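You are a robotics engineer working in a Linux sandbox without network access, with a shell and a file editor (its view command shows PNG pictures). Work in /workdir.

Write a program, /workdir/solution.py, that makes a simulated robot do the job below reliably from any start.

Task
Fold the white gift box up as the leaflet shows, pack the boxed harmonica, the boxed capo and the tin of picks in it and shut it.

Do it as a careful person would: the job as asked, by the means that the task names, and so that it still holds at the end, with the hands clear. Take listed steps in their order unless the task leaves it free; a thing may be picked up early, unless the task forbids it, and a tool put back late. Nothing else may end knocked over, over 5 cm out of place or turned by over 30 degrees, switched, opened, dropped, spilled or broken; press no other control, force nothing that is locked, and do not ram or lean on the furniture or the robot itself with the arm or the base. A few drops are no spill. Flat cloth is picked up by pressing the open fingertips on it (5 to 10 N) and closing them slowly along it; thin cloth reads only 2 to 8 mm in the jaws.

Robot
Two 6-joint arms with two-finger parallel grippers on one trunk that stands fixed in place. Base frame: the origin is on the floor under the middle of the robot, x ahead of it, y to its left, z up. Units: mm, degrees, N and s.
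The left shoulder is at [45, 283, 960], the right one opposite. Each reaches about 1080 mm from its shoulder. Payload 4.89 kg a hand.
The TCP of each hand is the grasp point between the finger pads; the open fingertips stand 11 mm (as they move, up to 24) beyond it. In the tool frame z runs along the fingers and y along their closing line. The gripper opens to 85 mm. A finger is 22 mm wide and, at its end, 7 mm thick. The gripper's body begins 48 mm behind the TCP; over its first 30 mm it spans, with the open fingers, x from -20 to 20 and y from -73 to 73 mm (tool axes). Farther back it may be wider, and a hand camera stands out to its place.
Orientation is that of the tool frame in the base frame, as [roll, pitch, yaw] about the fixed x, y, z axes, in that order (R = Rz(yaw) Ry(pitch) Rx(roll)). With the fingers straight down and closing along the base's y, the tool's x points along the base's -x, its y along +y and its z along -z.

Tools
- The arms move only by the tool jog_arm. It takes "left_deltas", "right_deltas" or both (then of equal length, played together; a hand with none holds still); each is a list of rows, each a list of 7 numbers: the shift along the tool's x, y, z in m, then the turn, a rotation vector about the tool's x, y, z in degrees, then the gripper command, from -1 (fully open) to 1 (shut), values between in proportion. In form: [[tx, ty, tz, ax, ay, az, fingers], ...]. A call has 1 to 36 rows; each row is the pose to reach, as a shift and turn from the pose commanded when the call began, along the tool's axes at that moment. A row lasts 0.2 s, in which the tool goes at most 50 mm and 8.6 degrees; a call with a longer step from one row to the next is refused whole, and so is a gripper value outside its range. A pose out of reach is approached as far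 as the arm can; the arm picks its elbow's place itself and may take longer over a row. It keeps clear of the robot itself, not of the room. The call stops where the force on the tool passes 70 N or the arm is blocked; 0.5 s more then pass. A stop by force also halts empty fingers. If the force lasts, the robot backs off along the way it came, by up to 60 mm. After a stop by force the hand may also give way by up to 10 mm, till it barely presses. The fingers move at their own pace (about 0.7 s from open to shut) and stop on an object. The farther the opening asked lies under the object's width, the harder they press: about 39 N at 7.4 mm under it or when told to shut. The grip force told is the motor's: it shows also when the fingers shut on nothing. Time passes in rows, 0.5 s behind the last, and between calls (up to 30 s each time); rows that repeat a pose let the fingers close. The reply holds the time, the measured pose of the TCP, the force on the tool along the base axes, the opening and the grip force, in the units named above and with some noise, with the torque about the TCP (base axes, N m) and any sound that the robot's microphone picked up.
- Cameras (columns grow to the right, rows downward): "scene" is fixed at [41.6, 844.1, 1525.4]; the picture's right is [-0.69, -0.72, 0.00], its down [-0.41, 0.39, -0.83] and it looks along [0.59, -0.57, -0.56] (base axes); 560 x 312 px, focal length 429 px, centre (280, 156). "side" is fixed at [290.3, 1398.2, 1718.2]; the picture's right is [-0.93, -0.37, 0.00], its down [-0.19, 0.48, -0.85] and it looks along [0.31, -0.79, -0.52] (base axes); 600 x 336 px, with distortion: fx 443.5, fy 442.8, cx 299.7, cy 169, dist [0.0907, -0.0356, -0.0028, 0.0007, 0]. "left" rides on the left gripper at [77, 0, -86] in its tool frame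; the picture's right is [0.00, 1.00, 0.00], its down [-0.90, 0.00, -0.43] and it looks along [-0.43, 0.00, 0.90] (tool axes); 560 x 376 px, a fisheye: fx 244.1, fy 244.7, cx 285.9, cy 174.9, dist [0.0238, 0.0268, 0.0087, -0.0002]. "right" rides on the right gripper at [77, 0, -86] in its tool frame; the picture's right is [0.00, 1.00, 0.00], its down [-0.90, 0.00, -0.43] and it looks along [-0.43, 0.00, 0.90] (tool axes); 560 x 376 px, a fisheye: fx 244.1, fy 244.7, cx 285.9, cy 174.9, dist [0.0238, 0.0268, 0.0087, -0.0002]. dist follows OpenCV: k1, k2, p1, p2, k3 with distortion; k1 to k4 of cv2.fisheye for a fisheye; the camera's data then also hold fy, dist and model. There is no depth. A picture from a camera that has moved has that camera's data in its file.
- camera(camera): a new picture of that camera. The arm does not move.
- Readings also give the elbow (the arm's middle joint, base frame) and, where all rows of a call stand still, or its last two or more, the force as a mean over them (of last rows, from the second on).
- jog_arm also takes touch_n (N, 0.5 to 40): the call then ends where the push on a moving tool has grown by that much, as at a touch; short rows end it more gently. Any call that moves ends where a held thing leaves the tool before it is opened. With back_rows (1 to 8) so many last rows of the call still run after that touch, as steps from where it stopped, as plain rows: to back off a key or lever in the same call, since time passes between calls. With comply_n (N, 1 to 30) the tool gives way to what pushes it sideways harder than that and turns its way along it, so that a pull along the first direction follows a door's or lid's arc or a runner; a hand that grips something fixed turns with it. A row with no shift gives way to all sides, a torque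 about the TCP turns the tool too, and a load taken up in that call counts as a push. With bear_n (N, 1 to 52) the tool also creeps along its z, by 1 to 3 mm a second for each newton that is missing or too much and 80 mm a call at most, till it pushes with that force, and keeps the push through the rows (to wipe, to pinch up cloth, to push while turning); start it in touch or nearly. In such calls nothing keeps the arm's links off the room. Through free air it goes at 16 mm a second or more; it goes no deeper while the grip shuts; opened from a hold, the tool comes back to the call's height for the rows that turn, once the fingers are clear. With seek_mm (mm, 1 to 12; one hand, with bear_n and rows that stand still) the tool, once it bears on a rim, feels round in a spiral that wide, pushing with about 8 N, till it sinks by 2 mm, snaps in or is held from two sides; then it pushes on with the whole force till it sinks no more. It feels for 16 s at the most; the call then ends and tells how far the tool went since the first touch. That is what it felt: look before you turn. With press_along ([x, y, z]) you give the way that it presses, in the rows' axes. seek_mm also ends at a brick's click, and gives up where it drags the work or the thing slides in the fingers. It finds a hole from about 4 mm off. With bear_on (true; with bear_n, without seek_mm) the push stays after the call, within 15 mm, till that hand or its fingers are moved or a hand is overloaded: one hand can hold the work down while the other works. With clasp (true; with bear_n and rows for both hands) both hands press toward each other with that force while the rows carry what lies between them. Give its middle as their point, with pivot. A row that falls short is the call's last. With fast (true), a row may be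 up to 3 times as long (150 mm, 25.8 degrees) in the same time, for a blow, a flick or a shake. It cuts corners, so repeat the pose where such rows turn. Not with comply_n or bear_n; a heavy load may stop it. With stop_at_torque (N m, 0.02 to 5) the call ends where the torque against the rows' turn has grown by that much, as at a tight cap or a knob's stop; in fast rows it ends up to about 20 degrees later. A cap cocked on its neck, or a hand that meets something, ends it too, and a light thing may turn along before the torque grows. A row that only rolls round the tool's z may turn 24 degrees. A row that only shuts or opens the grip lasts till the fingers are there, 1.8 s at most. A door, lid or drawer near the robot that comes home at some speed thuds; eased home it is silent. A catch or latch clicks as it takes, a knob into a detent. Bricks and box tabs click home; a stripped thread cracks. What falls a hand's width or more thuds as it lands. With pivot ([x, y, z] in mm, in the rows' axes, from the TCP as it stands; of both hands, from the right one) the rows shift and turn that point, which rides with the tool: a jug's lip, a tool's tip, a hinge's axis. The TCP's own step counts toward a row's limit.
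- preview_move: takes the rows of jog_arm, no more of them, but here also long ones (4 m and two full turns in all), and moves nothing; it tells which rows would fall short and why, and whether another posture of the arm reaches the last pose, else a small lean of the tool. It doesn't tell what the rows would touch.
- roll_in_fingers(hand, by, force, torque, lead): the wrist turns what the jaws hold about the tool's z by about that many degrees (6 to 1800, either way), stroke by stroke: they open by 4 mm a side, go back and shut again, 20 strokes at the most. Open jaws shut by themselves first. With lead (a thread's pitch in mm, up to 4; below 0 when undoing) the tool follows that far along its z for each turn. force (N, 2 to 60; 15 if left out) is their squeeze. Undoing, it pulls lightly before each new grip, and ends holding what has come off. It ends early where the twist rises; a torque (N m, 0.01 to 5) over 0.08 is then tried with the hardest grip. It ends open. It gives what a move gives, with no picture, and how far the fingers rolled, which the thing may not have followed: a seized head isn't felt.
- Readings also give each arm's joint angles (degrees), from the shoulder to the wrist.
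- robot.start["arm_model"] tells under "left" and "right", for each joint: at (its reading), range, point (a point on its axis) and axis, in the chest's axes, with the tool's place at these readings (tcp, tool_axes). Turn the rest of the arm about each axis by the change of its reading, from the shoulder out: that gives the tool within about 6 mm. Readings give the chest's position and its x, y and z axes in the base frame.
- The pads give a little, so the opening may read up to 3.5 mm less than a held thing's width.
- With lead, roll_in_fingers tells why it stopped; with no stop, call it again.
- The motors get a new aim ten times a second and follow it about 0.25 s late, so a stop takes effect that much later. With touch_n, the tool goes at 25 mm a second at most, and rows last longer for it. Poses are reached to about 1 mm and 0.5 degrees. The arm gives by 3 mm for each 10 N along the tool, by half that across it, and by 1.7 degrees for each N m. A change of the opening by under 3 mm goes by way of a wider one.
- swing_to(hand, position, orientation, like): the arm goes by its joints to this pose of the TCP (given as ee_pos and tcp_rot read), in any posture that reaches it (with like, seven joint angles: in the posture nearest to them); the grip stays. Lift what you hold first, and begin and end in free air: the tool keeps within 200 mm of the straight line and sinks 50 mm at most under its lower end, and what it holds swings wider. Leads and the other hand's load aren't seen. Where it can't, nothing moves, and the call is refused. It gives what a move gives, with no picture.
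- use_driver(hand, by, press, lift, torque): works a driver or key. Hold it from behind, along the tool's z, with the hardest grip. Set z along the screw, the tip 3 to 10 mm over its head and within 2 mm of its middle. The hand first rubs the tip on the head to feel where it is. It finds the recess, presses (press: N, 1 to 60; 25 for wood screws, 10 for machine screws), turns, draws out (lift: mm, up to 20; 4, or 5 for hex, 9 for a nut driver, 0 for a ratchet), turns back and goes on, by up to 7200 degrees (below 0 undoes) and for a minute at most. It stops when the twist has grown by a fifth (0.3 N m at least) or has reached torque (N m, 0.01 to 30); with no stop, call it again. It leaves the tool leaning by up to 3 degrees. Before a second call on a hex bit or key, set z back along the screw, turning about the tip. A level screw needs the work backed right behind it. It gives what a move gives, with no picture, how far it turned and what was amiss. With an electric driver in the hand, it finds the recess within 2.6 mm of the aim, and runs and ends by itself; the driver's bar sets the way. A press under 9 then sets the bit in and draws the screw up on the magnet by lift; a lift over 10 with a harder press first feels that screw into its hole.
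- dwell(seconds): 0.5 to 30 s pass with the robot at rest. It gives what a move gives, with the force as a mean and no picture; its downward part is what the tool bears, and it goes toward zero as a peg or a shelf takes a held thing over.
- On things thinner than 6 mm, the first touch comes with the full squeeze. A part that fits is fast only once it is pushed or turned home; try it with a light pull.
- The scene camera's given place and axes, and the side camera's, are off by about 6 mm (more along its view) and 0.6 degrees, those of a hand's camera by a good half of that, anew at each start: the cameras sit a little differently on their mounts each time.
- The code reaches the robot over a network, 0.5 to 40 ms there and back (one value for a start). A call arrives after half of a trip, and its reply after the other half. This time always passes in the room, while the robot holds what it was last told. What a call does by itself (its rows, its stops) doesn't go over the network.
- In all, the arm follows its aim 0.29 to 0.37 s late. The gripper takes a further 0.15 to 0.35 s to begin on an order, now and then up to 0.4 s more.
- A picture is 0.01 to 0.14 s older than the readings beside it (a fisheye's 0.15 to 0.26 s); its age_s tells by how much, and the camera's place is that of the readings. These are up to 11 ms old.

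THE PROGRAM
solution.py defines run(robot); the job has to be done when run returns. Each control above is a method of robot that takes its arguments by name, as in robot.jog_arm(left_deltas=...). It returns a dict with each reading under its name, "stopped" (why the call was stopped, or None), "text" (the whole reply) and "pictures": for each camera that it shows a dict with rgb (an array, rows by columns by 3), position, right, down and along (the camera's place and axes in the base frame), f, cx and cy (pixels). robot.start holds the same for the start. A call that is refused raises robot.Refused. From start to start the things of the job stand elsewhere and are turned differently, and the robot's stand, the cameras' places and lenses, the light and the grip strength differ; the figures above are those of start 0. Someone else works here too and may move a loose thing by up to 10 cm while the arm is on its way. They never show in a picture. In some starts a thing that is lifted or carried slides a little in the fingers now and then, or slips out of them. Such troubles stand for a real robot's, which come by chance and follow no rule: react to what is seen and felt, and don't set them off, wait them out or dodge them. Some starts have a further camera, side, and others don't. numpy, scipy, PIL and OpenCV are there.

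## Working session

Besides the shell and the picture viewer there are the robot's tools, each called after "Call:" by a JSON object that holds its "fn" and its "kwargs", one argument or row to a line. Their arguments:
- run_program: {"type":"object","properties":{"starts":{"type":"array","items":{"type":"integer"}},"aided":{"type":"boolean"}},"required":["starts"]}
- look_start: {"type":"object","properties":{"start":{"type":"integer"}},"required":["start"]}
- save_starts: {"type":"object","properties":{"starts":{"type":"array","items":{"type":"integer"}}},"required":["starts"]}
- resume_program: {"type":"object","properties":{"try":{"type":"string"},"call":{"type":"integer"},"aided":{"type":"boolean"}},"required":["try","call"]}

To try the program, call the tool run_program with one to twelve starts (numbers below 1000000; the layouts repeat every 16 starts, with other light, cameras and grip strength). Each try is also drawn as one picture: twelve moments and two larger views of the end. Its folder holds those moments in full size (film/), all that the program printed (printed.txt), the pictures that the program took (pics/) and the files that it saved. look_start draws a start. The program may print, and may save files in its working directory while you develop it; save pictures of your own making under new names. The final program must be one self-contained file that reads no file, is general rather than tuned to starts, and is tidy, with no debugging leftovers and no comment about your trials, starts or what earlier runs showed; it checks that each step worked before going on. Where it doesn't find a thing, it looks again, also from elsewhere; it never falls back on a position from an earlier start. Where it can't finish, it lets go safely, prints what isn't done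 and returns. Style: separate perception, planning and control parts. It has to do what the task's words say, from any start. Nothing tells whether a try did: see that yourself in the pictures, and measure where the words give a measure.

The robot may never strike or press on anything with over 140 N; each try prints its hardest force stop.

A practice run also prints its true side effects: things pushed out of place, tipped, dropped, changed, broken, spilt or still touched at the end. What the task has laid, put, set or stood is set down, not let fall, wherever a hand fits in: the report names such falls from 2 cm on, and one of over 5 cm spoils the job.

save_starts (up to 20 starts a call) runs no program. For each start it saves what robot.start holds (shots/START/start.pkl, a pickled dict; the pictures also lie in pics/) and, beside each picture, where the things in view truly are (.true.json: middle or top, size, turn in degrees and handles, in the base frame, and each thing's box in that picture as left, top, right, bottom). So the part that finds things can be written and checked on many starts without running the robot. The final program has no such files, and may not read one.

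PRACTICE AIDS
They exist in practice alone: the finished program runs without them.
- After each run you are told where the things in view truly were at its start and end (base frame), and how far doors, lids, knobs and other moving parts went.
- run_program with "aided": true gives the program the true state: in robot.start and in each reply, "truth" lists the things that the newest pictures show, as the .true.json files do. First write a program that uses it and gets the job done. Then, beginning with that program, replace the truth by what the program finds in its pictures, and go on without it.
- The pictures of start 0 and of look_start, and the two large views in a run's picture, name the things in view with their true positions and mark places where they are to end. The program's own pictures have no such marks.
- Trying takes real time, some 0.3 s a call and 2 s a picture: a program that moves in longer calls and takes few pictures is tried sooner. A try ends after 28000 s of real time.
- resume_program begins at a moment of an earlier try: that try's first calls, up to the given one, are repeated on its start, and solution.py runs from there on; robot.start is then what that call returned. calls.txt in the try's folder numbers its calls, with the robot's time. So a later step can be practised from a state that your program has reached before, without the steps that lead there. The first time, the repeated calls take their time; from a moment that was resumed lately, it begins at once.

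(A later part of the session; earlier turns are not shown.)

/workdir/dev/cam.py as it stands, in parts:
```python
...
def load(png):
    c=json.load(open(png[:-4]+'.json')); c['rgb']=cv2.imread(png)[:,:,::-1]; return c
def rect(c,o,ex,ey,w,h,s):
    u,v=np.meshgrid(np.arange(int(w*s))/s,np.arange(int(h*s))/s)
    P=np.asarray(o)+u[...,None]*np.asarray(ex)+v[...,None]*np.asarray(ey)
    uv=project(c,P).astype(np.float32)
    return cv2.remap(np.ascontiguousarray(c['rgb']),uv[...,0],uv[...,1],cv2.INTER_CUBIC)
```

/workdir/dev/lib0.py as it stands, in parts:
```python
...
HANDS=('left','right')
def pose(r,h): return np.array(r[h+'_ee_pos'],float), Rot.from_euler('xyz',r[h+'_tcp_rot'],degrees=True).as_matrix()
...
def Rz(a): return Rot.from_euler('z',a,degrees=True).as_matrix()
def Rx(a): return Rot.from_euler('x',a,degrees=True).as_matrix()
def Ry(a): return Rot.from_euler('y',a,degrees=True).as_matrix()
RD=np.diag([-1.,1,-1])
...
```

```bash
cd /workdir; ls; ls dev runs; cat dev/lib0.py; cat dev/e1.py; cat dev/cam.py; cat dev/m.py dev/p
```

```text
dev
pics
runs
shots
solution.py
start0
v
dev:
cam.py
e1.py
lib0.py
m.py
p

runs:
002_start3
003_start3
004_start3
005_start3
006_start3
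007_start3
008_start3
009_start3
010_start3
011_start3
012_start3
013_start3
014_start3
015_start3
016_start3
import numpy as np, pickle, cv2
from scipy.spatial.transform import Rotation as Rot, Slerp
HANDS=('left','right')
def pose(r,h): return np.array(r[h+'_ee_pos'],float), Rot.from_euler('xyz',r[h+'_tcp_rot'],degrees=True).as_matrix()
STD=('time_s','left_','right_','chest','left joints','right joints','truth')
def extra(r): return [l for l in r['text'].split('\n') if not l.startswith(STD)]
def Rz(a): return Rot.from_euler('z',a,degrees=True).as_matrix()
def Rx(a): return Rot.from_euler('x',a,degrees=True).as_matrix()
def Ry(a): return Rot.from_euler('y',a,degrees=True).as_matrix()
RD=np.diag([-1.,1,-1])
def tiplen(w): return 11+13*np.sqrt(max(0,1-(w/85)**2))
def gcmd(w): return float(np.clip(1-2*w/85,-1,1))
class C:
    def __init__(s,robot,o=(0,0,0),yaw=0):
        s.r=robot; s.last=robot.start; s.cmd={h:pose(s.last,h) for h in HANDS}
        s.w={h:(0 if s.last[h+'_gripper_width']<1 else min(85,s.last[h+'_gripper_width'])) for h in HANDS}
        s.frame(o,yaw); s.L=24
    def frame(s,o,yaw): s.o=np.array(o,float); s.B=Rz(yaw)
    def tip(s,h):
        p,R=pose(s.last,h); return s.B.T@(p+R[:,2]*s.L-s.o)
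    def force(s,h): return s.B.T@np.array(s.last.get(h+'_mean force',s.last[h+'_wrist_force']))
    def rows(s,h,path,step,w):
        p0,R0=s.cmd[h]; out=[]; pp,Rp=p0,R0
        for wp in path:
            R=s.B@wp[1]; p=s.o+s.B@np.array(wp[0],float)-R[:,2]*s.L
            if len(wp)>2: w=wp[2]
            rv=Rot.from_matrix(Rp.T@R).as_rotvec(degrees=True)
            n=int(max(np.linalg.norm(p-pp)/step,np.linalg.norm(rv)/8.3))+1
            for k in range(1,n+1):
                out.append((pp+(p-pp)*k/n,Rp@Rot.from_rotvec(rv*k/n,degrees=True).as_matrix(),w))
            pp,Rp=p,R
        return out
    def go(s,h,path,w=None,step=40,hold=1,**kw): return s.both({h:path},{h:w},step,hold,**kw)
    def both(s,paths,ws={},step=40,hold=1,quiet=False,**kw):
        P={h:s.rows(h,paths[h],step,s.w[h] if ws.get(h) is None else ws[h]) for h in paths}
        n=max(len(v) for v in P.values())+hold
        for h in P: P[h]+=[P[h][-1]]*(n-len(P[h]))
        for i in range(0,n,36):
            a={}
            for h in P:
                p0,R0=s.cmd[h]
                a[h+'_deltas']=[[*(R0.T@(p-p0)/1000),*Rot.from_matrix(R0.T@R).as_rotvec(degrees=True),gcmd(w)] for p,R,w in P[h][i:i+36]]
                a[h+'_deltas']=[[float(x) for x in r] for r in a[h+'_deltas']]
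            r=s.last=s.r.jog_arm(**a,**kw)
            bad=r['stopped'] or 'out of reach' in r['text'] or 'bear_n' in kw
            for h in P:
                p,R,w=P[h][min(n,i+36)-1]; s.w[h]=w
                s.cmd[h]=pose(r,h) if bad else (p,R)
            if r['stopped']: break
        if not quiet:
          for h in P:
            print('%.1f'%r['time_s'],h,'want',np.round(paths[h][-1][0],1),'tip',s.tip(h).round(1),'F',s.force(h).round(1),'w',r[h+'_gripper_width'],[e[:150] for e in extra(r)])
        return r
    def dwell(s,t=.5):
        s.last=r=s.r.dwell(seconds=t); print('dwell',r['time_s'],[(s.tip(h).round(1).tolist(),s.force(h).round(2).tolist()) for h in HANDS],extra(r))
    def look(s,*cams,show=True):
        T={}
        for c in cams:
            r=s.r.camera(camera=c)
            tr=r.get('truth') or []
            if isinstance(tr,dict): tr=tr['things']
            for t in tr: T[t['name']]=t
        s.T=T
        if show: print('   truth',{n[15:]:t['now'] for n,t in T.items() if 'now' in t and abs(t['now'])>.5},[(T[n]['centre'],T[n]['yaw'],T[n]['tilt']) for n in ['white gift box'] if n in T])
        return T
np.set_printoptions(suppress=True)
def run(robot):
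    c=C(robot,(758.7,-102,740),1.65)
    R=Rx(10)@RD
    y=5
    def P(th,r=42):
        t=np.radians(th)
        if th<=90: return (-81.5-52*np.cos(t)-1.4*np.sin(t)-11,y,max(3,1.4+52*np.sin(t)-10))
        return (-81.5-r*np.cos(t)-1.4*np.sin(t)-11,y,1.4+r*np.sin(t)-1.4*np.cos(t)+1)
    def rep(b):
        T=c.look('left',show=False)
        if 'white gift box left side' not in T: T=c.look('right',show=False)
        th=T['white gift box left side']['now']; p=c.tip('right'); F=-c.force('right'); t=np.radians(th)
        r=(-52*np.cos(t),52*np.sin(t)) if th<90 else (p[0]+11+81.5,p[2]-1.4)
        print(b,p.round(1),(-F).round(2),th,'tau',round(r[1]*F[0]-r[0]*F[2]))
    def arc(a,b,hold=4):
        n=int(abs(b-a)/10)+1
        c.both({'right':[(P(t),R) for t in np.linspace(a,b,n+1)]},hold=hold,quiet=True); rep(b)
    def dw(t): c.last=robot.dwell(seconds=t); rep('dwell %d'%t)
    c.go('right',[((-135,25,30),Rx(10)@Rz(90)@RD),((-160,25,30),Rx(10)@Rz(90)@RD),((-160,y,10),R),((-146,y,4),R)])
    arc(10,50);arc(50,70);arc(70,90); dw(2); dw(30); dw(30)
    arc(90,75);arc(75,60);arc(60,30); 
    for k in range(2): arc(30,90); arc(90,30)
    arc(30,110); arc(110,125); dw(30); arc(125,50)
    arc(50,139); arc(139,110); arc(110,95); arc(95,65)
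import numpy as np, cv2, json
def cam_axes(c): return np.array([c['right'],c['down'],c['along']],float)
def project(c,P):
    P=np.asarray(P,float); q=(P-np.asarray(c['position']))@cam_axes(c).T
    f=c['f']; fy=c.get('fy',f); m=c.get('model')
    if m=='fisheye':
        r=np.hypot(q[...,0],q[...,1])+1e-9; th=np.arctan2(r,q[...,2]); k=c['dist']
        td=th*(1+k[0]*th**2+k[1]*th**4+k[2]*th**6+k[3]*th**8)
        x=q[...,0]/r*td; y=q[...,1]/r*td
    else:
        x=q[...,0]/q[...,2]; y=q[...,1]/q[...,2]
        if m:
            k1,k2,p1,p2,k3=c['dist']; r2=x*x+y*y; g=1+k1*r2+k2*r2**2+k3*r2**3
            x,y=x*g+2*p1*x*y+p2*(r2+2*x*x), y*g+p1*(r2+2*y*y)+2*p2*x*y
    return np.stack([c['cx']+f*x,c['cy']+fy*y],-1)
def rays(c,uv):
    uv=np.asarray(uv,float).reshape(-1,1,2); f=c['f']; fy=c.get('fy',f)
    K=np.array([[f,0,c['cx']],[0,fy,c['cy']],[0,0,1]]); m=c.get('model')
    if m=='fisheye': n=cv2.fisheye.undistortPoints(uv,K,np.array(c['dist'],float))
    else: n=cv2.undistortPoints(uv,K,np.array(c['dist'],float) if m else None)
    d=np.c_[n.reshape(-1,2),np.ones(len(uv))]@cam_axes(c)
    return d/np.linalg.norm(d,axis=1)[:,None]
def onplane(c,uv,z):
    d=rays(c,uv); p=np.asarray(c['position'],float)
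    return p+d*((z-p[2])/d[:,2])[:,None]
def tri(cs,uvs):
    A=np.zeros((3,3)); b=np.zeros(3)
    for c,uv in zip(cs,uvs):
        d=rays(c,uv)[0]; M=np.eye(3)-np.outer(d,d); A+=M; b+=M@np.asarray(c['position'])
    return np.linalg.solve(A,b)
def load(png):
    c=json.load(open(png[:-4]+'.json')); c['rgb']=cv2.imread(png)[:,:,::-1]; return c
def rect(c,o,ex,ey,w,h,s):
    u,v=np.meshgrid(np.arange(int(w*s))/s,np.arange(int(h*s))/s)
    P=np.asarray(o)+u[...,None]*np.asarray(ex)+v[...,None]*np.asarray(ey)
    uv=project(c,P).astype(np.float32)
    return cv2.remap(np.ascontiguousarray(c['rgb']),uv[...,0],uv[...,1],cv2.INTER_CUBIC)
#!/usr/bin/env python3
# montage: m.py run pattern cols [scale] [last n] [crop x0 y0 x1 y1]
import sys,glob,cv2,numpy as np,os
run=sys.argv[1]
d=sorted(glob.glob('/workdir/runs/*'),key=lambda s:int(os.path.basename(s).split('_')[0]))[-1] if run=='-' else glob.glob('/workdir/runs/%03d_*'%int(run))[0]
fs=[]
for p in sys.argv[2].split(','): fs+=glob.glob(d+'/'+(p if '/' in p else 'pics/'+p)+'.png')
fs=sorted(set(fs))
cols=int(sys.argv[3]); sc=float(sys.argv[4]) if len(sys.argv)>4 else 1
if len(sys.argv)>5:
    a=sys.argv[5].split(':'); fs=fs[slice(*[int(x) if x else None for x in a])]
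ims=[]
for f in fs:
    im=cv2.imread(f)
    if len(sys.argv)>6:
        x0,y0,x1,y1=map(int,sys.argv[6:10]); im=im[y0:y1,x0:x1]
    im=cv2.resize(im,None,fx=sc,fy=sc,interpolation=cv2.INTER_CUBIC if sc>1 else cv2.INTER_AREA)
    cv2.putText(im,os.path.basename(f)[:-4],(3,14),0,0.5,(0,255,0),1); ims.append(im)
h=max(i.shape[0] for i in ims); w=max(i.shape[1] for i in ims)
ims=[cv2.copyMakeBorder(i,0,h-i.shape[0],0,w-i.shape[1],0) for i in ims]
while len(ims)%cols: ims.append(ims[0]*0)
cv2.imwrite('/workdir/v/a.png',np.vstack([np.hstack(ims[i:i+cols]) for i in range(0,len(ims),cols)]))
print(d,len(fs))
#!/bin/bash
d=$(ls -d /workdir/runs/*/ | tail -1); echo $d; cut -c1-${1:-260} $d/printed.txt
```

View /workdir/start0/pics/000_scene.png

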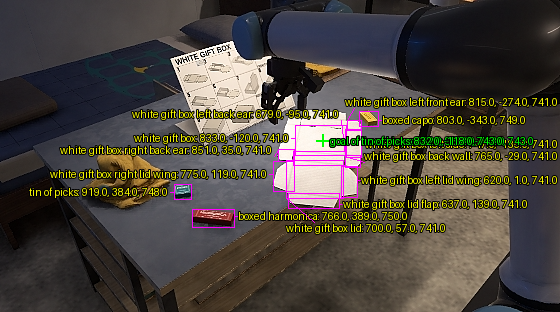

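```bash
cd /workdir; ls shots/3 shots/3/pics v; python3 - <<'E'
import pickle,json,sys,numpy as np,cv2,glob
sys.path.insert(0,'dev'); from cam import *
ims=[]
for s in range(16):
    st=pickle.load(open(f'shots/{s}/start.pkl','rb'))
    c=st['pictures']['scene']
    # top view: up = +x, left = +y
    im=rect(c,(1350,750,740),(0,-1,0),(-1,0,0),1500,950,0.32)[:,:,::-1].copy()
    for x in (600,800,1000): cv2.line(im,(0,int((1350-x)*.32)),(12,int((1350-x)*.32)),(0,255,0),1)
    cv2.putText(im,str(s),(15,14),0,.5,(0,255,0),1)
    ims.append(im)
cv2.imwrite('v/a.png',np.vstack([np.hstack(ims[i:i+4]) for i in range(0,16,4)]))
print(st.keys()); print(st['arm_model']['right'])
E
cat shots/3/pics/*scene*.true.json | head -c 2500
```

```text
shots/3:
pics
start.pkl

shots/3/pics:
000_left.json
000_left.png
000_left.true.json
000_right.json
000_right.png
000_right.true.json
000_scene.json
000_scene.png
000_scene.true.json
000_side.json
000_side.png
000_side.true.json

v:
a.png
m_left0.png
m_left1.png
m_right0.png
m_right1.png
m_scene0.png
m_scene1.png
dict_keys(['stopped', 'text', 'time_s', 'left_ee_pos', 'left_tcp_rot', 'left_wrist_force', 'left_wrist_torque', 'left_gripper_width', 'left_grip_force', 'left_joint angles', 'left_elbow', 'right_ee_pos', 'right_tcp_rot', 'right_wrist_force', 'right_wrist_torque', 'right_gripper_width', 'right_grip_force', 'right_joint angles', 'right_elbow', 'chest position', 'chest axes', 'pictures', 'arm_model'])
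{'at': [2.35, 2.77, 0.0, 106.8, 109.58, 90.0, 2.35], 'range': [[-170.0, 170.0], [-95.0, 112.0], [0.0, 0.0], [2.0, 164.0], [-66.0, 273.0], [-170.0, 170.0], [-175.0, 175.0]], 'point': [[60.0, -420.0, 0.0], [54.3, -282.1, 0.0], [54.3, -282.1, 0.0], [80.3, -412.2, 424.5], [449.3, -397.0, 293.1], [444.1, -270.1, 293.1], [544.0, -266.0, 193.1]], 'axis': [[0.0, 0.0, 1.0], [-0.041, 0.9992, 0.0], [0.0, 0.0, 0.0], [-0.041, 0.9992, 0.0], [0.041, -0.9992, 0.0], [-0.9992, -0.041, 0.0], [0.0, 0.0, -1.0]], 'slides': [False, False, False, False, False, False, False], 'tcp': [544.0, -266.0, 51.1], 'tool_axes': [[-1.0, 0.0, 0.0], [0.0, 1.0, 0.0], [0.0, 0.0, -1.0]]}
{"time_s": 0.0, "things": [{"name": "white gift box", "centre": [755.0, -102.0, 741.0], "size": [163.0, 173.0, 3.0], "yaw": 2.0, "tilt": 0, "foot_top_z": [740.0, 743.0], "box": [239, 138, 328, 202]}, {"name": "boxed harmonica", "centre": [786.0, 318.0, 750.0], "size": [31.0, 105.0, 21.0], "yaw": -90.0, "tilt": 0, "foot_top_z": [740.0, 761.0], "box": [253, 71, 263, 83]}, {"name": "white gift box inside", "top": [755.0, -100.0, 743.0], "size": [136.0, 136.0], "yaw": 2.0}, {"name": "boxed capo", "centre": [643.0, -340.0, 749.0], "size": [36.0, 75.0, 18.0], "yaw": 12.0, "tilt": 0, "foot_top_z": [740.0, 758.0], "box": [250, 241, 288, 284]}, {"name": "tin of picks", "centre": [680.0, 300.0, 748.0], "size": [44.0, 44.0, 17.0], "yaw": 13.0, "tilt": 0, "foot_top_z": [740.0, 757.0], "box": [205, 81, 221, 95]}, {"name": "white gift box lid flap", "centre": [746.0, 223.0, 741.0], "handles": [[745.0, 238.0, 741.0]], "moves": "turns", "axis": [1.0, 0.03, 0.0], "pivot": [746.0, 201.0, 741.0], "now": -0.0, "shut_open": [90.0, 0.0], "box": [220, 91, 266, 107]}, {"name": "white gift box lid", "centre": [749.0, 119.0, 741.0], "moves": "turns", "axis":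 [1.0, 0.03, 0.0], "pivot": [751.0, 38.0, 741.0], "now": 0.0, "shut_open": [90.0, 0.0], "box": [218, 97, 289, 141]}, {"name": "white gift box left lid wing", "centre": [651.0, 120.0, 741.0], "handles": [[634.0, 132.0, 741.0]], "moves": "turns", "axis": [-0.03, 1.0, 0.0], "pivot": [672.0, 117.0, 741.0], "now": 0.0, "shut_open": [90.0, 0.0], "box": [205, 109, 233, 140]}, {"name": "white gift box left front ear", "centre": [650.0, -217.0, 741.0], "handles": [[661.0, -240.0, 741.0]], "moves": "turns", "axis": [-1.0, -0.03, 0.0], "pivot": [649.0, -188.0, 741.0], "now": -0.0, "shut_open": [90.0, 0.0], "box": [239, 202, 269, 228]}, {"name": "white gift box right lid wing", "centre": [846.0, 125.0, 741.0], "handles": [[862.0, 138.0, 741.0]], "moves": "turns", "axis": [0.03, -1.0, 0.0], "pivot": [826.0, 121.0, 741.0], "now": 0.0, "shut_open": [90.0, 0.0], "box": [269, 98, 296, 126]}, {"name": "white gift box wall top", "centre": [759.0, -245.0, 741.0], "moves": "turns", "axis": [-1.0, -0.03, 0.0], "pivot": [759.0, -241.0, 741.0], "now": -0.0, "shut_open": [90.0, 0.0], "box": [271, 199, 340, 222]}, {"name": "white gift box inner wall", "centre": [760.0, -274.0, 741.0], "handles": [[760.0, -293.0, 741.0]], "moves": "turns", "axis": [-1.0, -0.03, 0.0], "pivot": [759.0, -248.0, 741.0], "now": -0.0, "shut_open": [90.0, 0.0], "box": [272, 201,
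```

View /workdir/v/a.png

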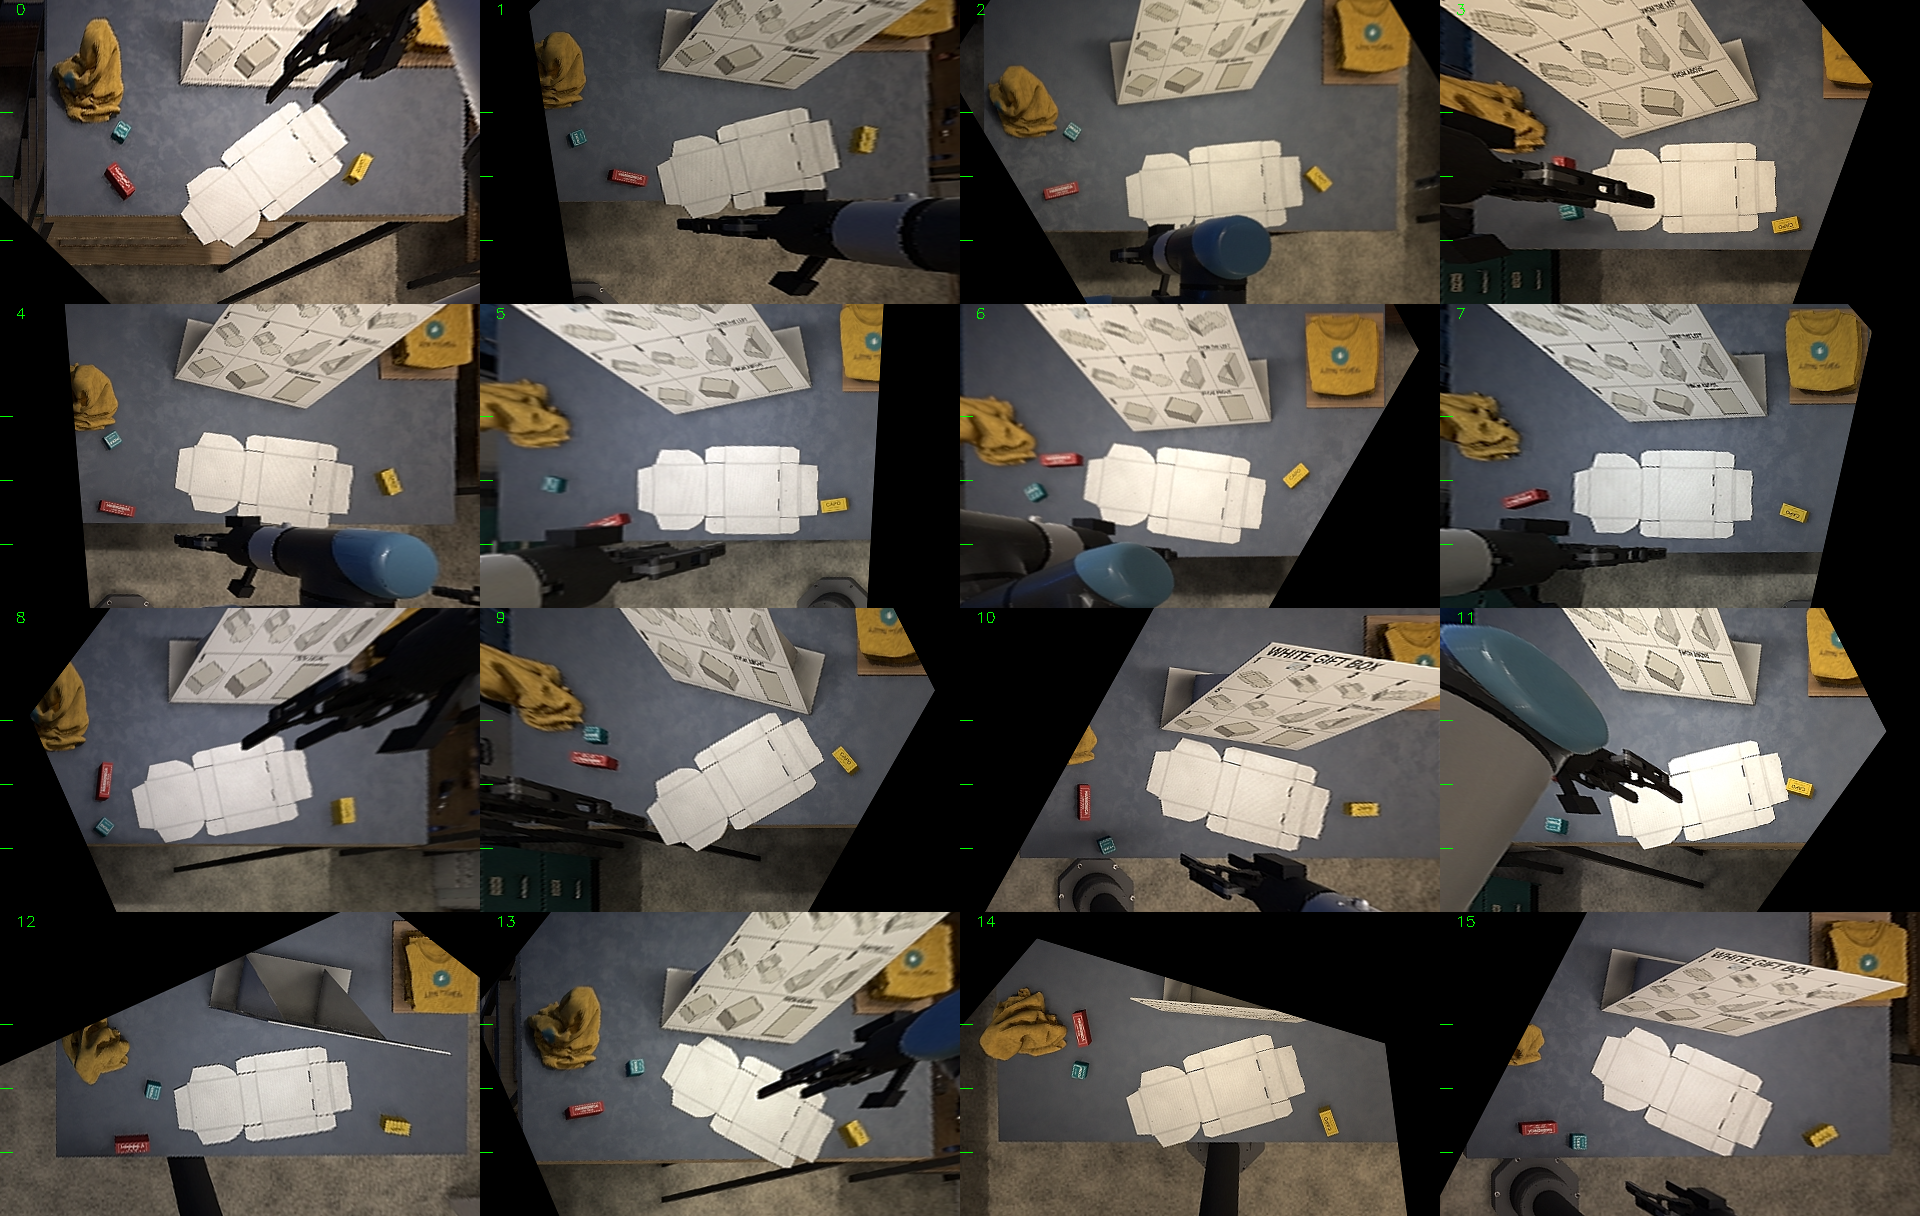

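```bash
cd /workdir; cat > dev/kin.py <<'E'
import numpy as np
from scipy.spatial.distance import cdist
def seg(a,b,r,n=None):
    n=n or int(np.linalg.norm(np.subtract(b,a))/(r*.5))+2
    return np.c_[np.linspace(a,b,n),np.full(n,r)]
def hand_spheres(w=0):
    # tool frame, z measured from the TCP (closed tip at +24)
    L=11+13*np.sqrt(max(0,1-(w/85)**2)); S=[]
    for s in (-1,1):
        y=s*(w/2+3.3)
        for x in (-7.7,0,7.7):
            S.append(seg((x,y,L-3.3),(x,y,L-36),3.3,8))
            S.append(seg((x*.8,y+s*3,L-10),(x*.8,y+s*3,L-36),4.7,6))
        S.append(seg((0,s*(w/2+15),L-48),(0,s*(50+w/9),-66),14,5))
        S.append(seg((0,s*(50+w/9),-66),(0,s*25,-80),17,4))
    S.append(seg((0,0,-66),(0,0,-90),20,3))
    S.append(seg((0,0,-110),(0,0,-142),38,3))
    S.append(seg((-42,0,-92),(-42,0,-115),15,3))
    S.append(seg((82,0,-100),(45,0,-125),21,4))
    return np.vstack(S)
def arm(h,p,R):
    """TCP pose -> (spheres of links, reach margin, joints dict)"""
    s=1 if h=='left' else -1
    J1=np.array([60,420.*s,960]); z=R[:,2]; W=p-242*z
    d=(W-J1)[:2]; D=np.linalg.norm(d)
    q1=np.arctan2(d[1],d[0])+s*np.arcsin(134/D)
    f=np.array([np.cos(q1),np.sin(q1),0]); n=np.array([-f[1],f[0],0]); inb=-s*n
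    a6=np.cross(z,n); a6/=np.linalg.norm(a6)
    W2=W-100*a6; W1=W2-127*inb
    u=(W1-J1)@f; v=W1[2]-960; r=np.hypot(u,v); margin=817-r; rr=min(r,816.9)
    A=np.arctan2(v,u)+np.arccos((425**2+rr**2-392**2)/(2*425*rr))
    E=J1+425*(np.cos(A)*f+np.sin(A)*np.array([0,0,1]))
    S=[seg(J1+138*inb,E+138*inb,58),seg(E+150*inb,E-10*inb,60),seg(E+7*inb,W1,42),seg(W1-15*inb,W2,42),seg(W2-15*a6,W,42),seg(W-15*z,p-150*z,40)]
    q7=np.degrees(np.arctan2(R[:,1]@a6,-R[:,0]@a6))
    return np.vstack(S),margin,dict(q1=np.degrees(q1),q7=q7,q6=np.degrees(np.arccos(z@n)),E=E)
def body(h,p,R,w=0):
    H=hand_spheres(w); H=np.c_[H[:,:3]@R.T+p,H[:,3]]
    A,m,j=arm(h,p,R); return H,A,m,j
def gap(A,B): return (cdist(A[:,:3],B[:,:3])-A[:,3][:,None]-B[:,3][None]).min()
def check(pl,Rl,wl,pr,Rr,wr):
    Hl,Al,ml,jl=body('left',pl,Rl,wl); Hr,Ar,mr,jr=body('right',pr,Rr,wr)
    low=min((Al[:,2]-Al[:,3]).min(),(Ar[:,2]-Ar[:,3]).min())-740
    return dict(gap=gap(np.vstack([Hl,Al]),np.vstack([Hr,Ar])),ml=ml,mr=mr,low=low,q7l=jl['q7'],q7r=jr['q7'],q6l=jl['q6'],q6r=jr['q6'])
E
python3 - <<'E'
import sys,pickle; sys.path.insert(0,'/workdir/dev')
from kin import *; from lib0 import *
for s in (0,3):
  st=pickle.load(open(f'/workdir/shots/{s}/start.pkl','rb'))
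  for h in HANDS:
    p,R=pose(st,h); print(arm(h,p,R)[1:],st[h+'_joint angles'],st[h+'_elbow'])
def T(o,p,R): return np.array(o)+p-24*R[:,2]
for x0 in (690,760,825):
  for y0 in (-80,-140):
    o=(x0,y0,740)
    for t,ty in ((10,0),(25,0),(25,-8)):
      Rl=Rx(-35)@Rz(-90)@RD; Rr=Rx(t)@Ry(ty)@RD
      a=check(T(o,(0,10,8),Rl),Rl,0,T(o,(146,-10,2),Rr),Rr,0)
      b=check(T(o,(0,10,8),Rl),Rl,0,T(o,(60,-10,30),Rr),Rr,0)
      print(x0,y0,t,ty,{k:round(v) for k,v in a.items()},round(b['gap']))
E
grep -n "out of reach" -r runs/*/printed.txt | head -5 | cut -c1-400
```

```text
(np.float64(204.12450310698773), {'q1': np.float64(-6.353254582090804), 'q7': np.float64(-6.353254582090812), 'q6': np.float64(90.0), 'E': array([ 194.12078055,  405.06673463, 1363.00572429])}) [6.4, 18.5, 0.0, 82.8, 101.4, 90.0, 6.4] [195.9, 399.1, 1362.6]
(np.float64(272.1527545892592), {'q1': np.float64(-1.6266083170600045), 'q7': np.float64(-1.6266083170600116), 'q6': np.float64(90.0), 'E': array([  99.19701289, -421.11308935, 1383.18713971])}) [-1.6, 5.3, 0.0, 96.5, 101.7, 90.0, -1.6] [100.3, -416.0, 1383.0]
(np.float64(193.66647968551058), {'q1': np.float64(-5.2135964240606425), 'q7': np.float64(-5.213596424060635), 'q6': np.float64(90.0), 'E': array([ 236.50466079,  403.89458473, 1346.27932939])}) [5.2, 24.7, 0.0, 80.6, 105.3, 90.0, 5.2] [237.1, 399.3, 1346.3]
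(np.float64(241.48064659053387), {'q1': np.float64(3.108470119670482), 'q7': np.float64(3.108470119670489), 'q6': np.float64(90.0), 'E': array([ 153.65151983, -414.91412963, 1374.52204616])}) [3.1, 12.7, 0.0, 90.5, 103.3, 90.0, 3.1] [152.7, -406.4, 1376.1]
690 -80 10 0 {'gap': 62, 'ml': 213, 'mr': 100, 'low': 111, 'q7l': 69, 'q7r': 11, 'q6l': 123, 'q6r': 80} 26
690 -80 25 0 {'gap': 84, 'ml': 213, 'mr': 122, 'low': 111, 'q7l': 69, 'q7r': 7, 'q6l': 123, 'q6r': 65} 42
690 -80 25 -8 {'gap': 73, 'ml': 213, 'mr': 156, 'low': 111, 'q7l': 69, 'q7r': 11, 'q6l': 123, 'q6r': 66} 33
690 -140 10 0 {'gap': 62, 'ml': 181, 'mr': 119, 'low': 111, 'q7l': 64, 'q7r': 7, 'q6l': 122, 'q6r': 80} 26
690 -140 25 0 {'gap': 84, 'ml': 181, 'mr': 136, 'low': 111, 'q7l': 64, 'q7r': 2, 'q6l': 122, 'q6r': 65} 42
690 -140 25 -8 {'gap': 73, 'ml': 181, 'mr': 172, 'low': 111, 'q7l': 64, 'q7r': 6, 'q6l': 122, 'q6r': 66} 33
760 -80 10 0 {'gap': 62, 'ml': 150, 'mr': 34, 'low': 111, 'q7l': 71, 'q7r': 10, 'q6l': 123, 'q6r': 80} 26
760 -80 25 0 {'gap': 84, 'ml': 150, 'mr': 53, 'low': 111, 'q7l': 71, 'q7r': 6, 'q6l': 123, 'q6r': 65} 42
760 -80 25 -8 {'gap': 73, 'ml': 150, 'mr': 88, 'low': 111, 'q7l': 71, 'q7r': 10, 'q6l': 123, 'q6r': 66} 33
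760 -140 10 0 {'gap': 62, 'ml': 120, 'mr': 51, 'low': 111, 'q7l': 66, 'q7r': 6, 'q6l': 123, 'q6r': 80} 26
760 -140 25 0 {'gap': 84, 'ml': 120, 'mr': 67, 'low': 111, 'q7l': 66, 'q7r': 2, 'q6l': 123, 'q6r': 65} 42
760 -140 25 -8 {'gap': 73, 'ml': 120, 'mr': 102, 'low': 111, 'q7l': 66, 'q7r': 6, 'q6l': 123, 'q6r': 66} 33
825 -80 10 0 {'gap': 62, 'ml': 90, 'mr': -29, 'low': 111, 'q7l': 72, 'q7r': 9, 'q6l': 124, 'q6r': 80} 26
825 -80 25 0 {'gap': 84, 'ml': 90, 'mr': -10, 'low': 111, 'q7l': 72, 'q7r': 6, 'q6l': 124, 'q6r': 65} 42
825 -80 25 -8 {'gap': 73, 'ml': 90, 'mr': 24, 'low': 111, 'q7l': 72, 'q7r': 10, 'q6l': 124, 'q6r': 66} 33
825 -140 10 0 {'gap': 62, 'ml': 63, 'mr': -13, 'low': 111, 'q7l': 68, 'q7r': 6, 'q6l': 123, 'q6r': 80} 26
825 -140 25 0 {'gap': 84, 'ml': 63, 'mr': 2, 'low': 111, 'q7l': 68, 'q7r': 2, 'q6l': 123, 'q6r': 65} 42
825 -140 25 -8 {'gap': 73, 'ml': 63, 'mr': 38, 'low': 111, 'q7l': 68, 'q7r': 5, 'q6l': 123, 'q6r': 66} 33
runs/003_start3/printed.txt:80:23.1 right [ 760. -120.  800.] [762.3, -148.7, 802.1] [178.2, 0.0, -180.0] [-1.8, -25.4, 4.5] 0.0 None ['right hand out of reach, approached as far as the arm can: row 1 (row 1: the arm would meet the other arm; short by 29.0 mm and 2.0 degrees)']
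runs/003_start3/printed.txt:81:23.9 right [ 760. -100.  800.] [762.3, -148.7, 802.0] [178.2, 0.0, -180.0] [-1.9, -26.3, 4.9] 0.0 None ['right hand out of reach, approached as far as the arm can: row 1 (row 1: the arm would meet the other arm; short by 25.0 mm and 1.0 degrees)']
runs/003_start3/printed.txt:88:34.0 right [600. -60. 800.] [600.4, -70.2, 800.4] [-179.8, -0.2, -180.0] [0.5, -0.3, -0.3] 0.0 None ['right hand out of reach, approached as far as the arm can: row 1 (row 1: the arm would meet the other arm; short by 10.0 mm and 0.0 degrees)']
runs/003_start3/printed.txt:107:right hand out of reach, approached as far as the arm can: row 1 (row 1: the arm would meet the other arm; short by 10.0 mm and 0.0 degrees)
runs/008_start3/printed.txt:2:5.9 right want [  0 120 130] tip [  2.3 119.1 133.7] F [-0.3  0.4 -0.1] w 0.0 ["right hand out of reach, approached as far as the arm can: row 15 (row 15: the arm can't take that pose from this posture; short by 5.0 mm and 2.0 deg", 'the right forearm leant on something, up to 20 N', 'stops so far: 1', 'stopped in row 16 (right hand): the arm was blocked; the commande
```

```bash
cd /workdir; ls runs/014_start3; head -c 1500 runs/014_start3/calls.txt; cut -c1-220 runs/014_start3/printed.txt | head -30; cut -c1-220 runs/013_start3/printed.txt | head -30
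```

```text
calls.txt
film
film.png
pics
printed.txt
solution.py
1 4.2 s jog_arm
2 5.6 s jog_arm
3 7.0 s jog_arm
4 8.6 s jog_arm
5 10.6 s jog_arm
6 11.9 s jog_arm
7 13.3 s jog_arm
8 14.8 s jog_arm
9 16.2 s jog_arm
10 19.4 s jog_arm
11 19.5 s camera
12 21.9 s jog_arm
13 21.9 s camera
14 23.5 s dwell
15 29.0 s dwell
16 54.5 s dwell
17 57.3 s jog_arm
18 57.3 s camera
19 60.2 s jog_arm
20 60.2 s camera
21 63.0 s jog_arm
22 63.1 s camera
23 65.9 s jog_arm
24 65.9 s camera
25 68.8 s jog_arm
26 68.8 s camera
27 71.6 s jog_arm
28 71.6 s camera
29 74.5 s jog_arm
30 74.5 s camera
31 77.9 s jog_arm
32 78.0 s camera
33 79.5 s dwell
34 100.0 s dwell
35 103.0 s jog_arm
36 103.0 s camera
37 106.3 s jog_arm
38 106.3 s camera
39 109.3 s jog_arm
40 109.4 s camera
41 109.4 s camera
42 109.4 s camera
43 109.5 s camera
10.6 right want [-144.5   25.     8. ] tip [-144.    25.9    7.9] F [ 0.3 -0.3  0.3] w 0.0 []
11.9 right want [-144.5   25.    -5. ] tip [-145.    24.9    1.9] F [-0.9  0.9  2.3] w 0.0 ["stopped in row 3 (right hand): the force on the tool changed by as much as was asked; the commanded pose now lies on the row's 
13.3 right want [-135.5   25.     2.1] tip [-138.9   25.3    1.8] F [-10.   -0.9   2.4] w 0.0 []
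14.8 right want [-133.7   25.     2.1] tip [-138.3   25.3    1.9] F [-12.8  -0.7   2.9] w 0.0 []
16.2 right want [-133.2   25.     2.1] tip [-137.8   25.4    1.8] F [-14.1  -3.    3.1] w 0.0 []
19.4 right want [-121.    25.    35.5] tip [-123.2   25.6   36.2] F [-9.8 -0.4  3.2] w 0.0 []
   truth {'left side': 41.7} [([759.0, -102.0, 741.0], 2.0, 0)]
21.9 right want [-87.6  25.   47.4] tip [-87.3  25.4  46.7] F [-0.3 -0.1  0. ] w 0.0 []
   truth {'left side': 16.7} [([759.0, -102.0, 741.0], 2.0, 0)]
dwell 23.5 [([11.7, 30.0, 8.6], [1.58, 1.96, 30.12]), ([-87.4, 25.5, 46.7], [0.1, -0.06, -0.11])] []
dwell 29.0 [([11.6, 30.0, 8.6], [1.39, 1.84, 30.1]), ([-87.4, 25.5, 46.7], [0.07, -0.05, 0.13])] []
dwell 54.5 [([11.5, 29.8, 8.6], [1.32, 1.73, 30.15]), ([-87.4, 25.5, 46.7], [-0.04, 0.02, -0.01])] []
57.3 right want [-134.2   25.    23.4] tip [-134.    26.6   24. ] F [-0.1 -0.3  0. ] w 0.0 []
   truth {'left side': 16.7} [([759.0, -102.0, 741.0], 2.0, 0)]
60.2 right want [-87.6  25.   47.4] tip [-87.3  25.9  48. ] F [ 0.2  0.1 -0.1] w 0.0 []
   truth {'left side': 16.7} [([759.0, -102.0, 741.0], 2.0, 0)]
63.0 right want [-134.2   25.    23.4] tip [-134.3   25.    24.1] F [ 0.   0.2 -0.1] w 0.0 []
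   truth {'left side': 16.7} [([759.0, -102.0, 741.0], 2.0, 0)]
65.9 right want [-87.6  25.   47.4] tip [-87.2  25.7  47.6] F [ 0.1 -0.1 -0.2] w 0.0 []
   truth {'left side': 16.7} [([759.0, -102.0, 741.0], 2.0, 0)]
68.8 right want [-134.2   25.    23.4] tip [-133.6   25.2   22.9] F [-0.   0.  -0.2] w 0.0 []
   truth {'left side': 16.7} [([759.0, -102.0, 741.0], 2.0, 0)]
71.6 right want [-87.6  25.   47.4] tip [-86.9  25.9  47.2] F [0.  0.2 0. ] w 0.0 []
   truth {'left side': 16.7} [([759.0, -102.0, 741.0], 2.0, 0)]
74.5 right want [-134.2   25.    23.4] tip [-134.6   25.9   24.4] F [ 0.  -0.3  0.2] w 0.0 []
   truth {'left side': 16.7} [([759.0, -102.0, 741.0], 2.0, 0)]
77.9 right want [-64.4  25.   40.2] tip [-63.9  24.8  40.1] F [0.2 0.1 0.1] w 0.0 []
   truth {'left side': 16.7} [([759.0, -102.0, 741.0], 2.0, 0)]
dwell 79.5 [([11.4, 29.7, 8.6], [0.8, 1.24, 30.12]), ([-63.9, 24.8, 40.1], [-0.02, 0.03, -0.03])] []
dwell 100.0 [([11.4, 29.6, 8.6], [0.98, 1.32, 30.19]), ([-63.9, 24.8, 40.1], [-0.0, -0.06, 0.01])] []
back tilt 9
   [-139.5   25.8    1.8] [-8.8 -3.   1.4] -136.3
   [2] [-139.4   25.8    2.2] [-7.7 -0.8 -0.2]
   [4] [-139.3   25.7    4.5] [-6.7 -0.3 -0.6]
   [6] [-139.2   25.9    5.9] [-5.3 -1.2 -1. ]
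   [8] [-138.6   25.8    7.7] [-6.2 -0.4 -1.3]
   [10] [-138.5   25.7   10.1] [-6.3 -0.2 -1.5]
   [12] [-138.1   26.    10.6] [-7.2 -2.7 -1.5]
   [14] [-137.7   26.    13. ] [-7.1 -0.4 -2.1]
back tilt 9
   [-139.    25.5    1.9] [-8.3 -0.3  2.2] -136.3
   [4, 8] [-138.3   25.3    8.2] [-8.5  0.5 -1. ]
back tilt 14
   [-137.7   25.7    1.9] [-13.1  -1.2   2.4] -132.6
   [4, 8, 12, 14] [-136.2   25.6   12. ] [-13.7  -1.6  -0.3]
back vert 9
   [-137.6   24.3    0.3] [-9.2  1.   1. ] -133.7
   [4, 8, 12, 14] [-136.1   24.3   12. ] [-9.4  1.2 -1.7]
side vert 9
   [-143.4   24.7    0.1] [-8.1 -0.1  1.2] -140.2
   [4, 8, 12, 14] [-142.3   24.8   10.3] [-8.3  1.3 -2. ]
side vert 9
   [-143.1   24.1   -0.1] [-9.  -0.1  3.5] -140.0
   [4, 8, 12, 16, 20, 24] [-139.7   23.9   19.2] [-11.4   0.4  -0.6]
friction
[-60.3   4.5   4.7] [ 2.7 -1.   4. ]
[-61.8   4.9   4.6] [ 1.  -0.1  4.5]
[-63.8   4.8   4.8] [ 1.8 -0.6  3.9]
[-66.4   4.9   4.8] [ 2.8 -0.5  5.1]
[-70.5   5.2   4.5] [ 1.8 -0.8  3.4]
```

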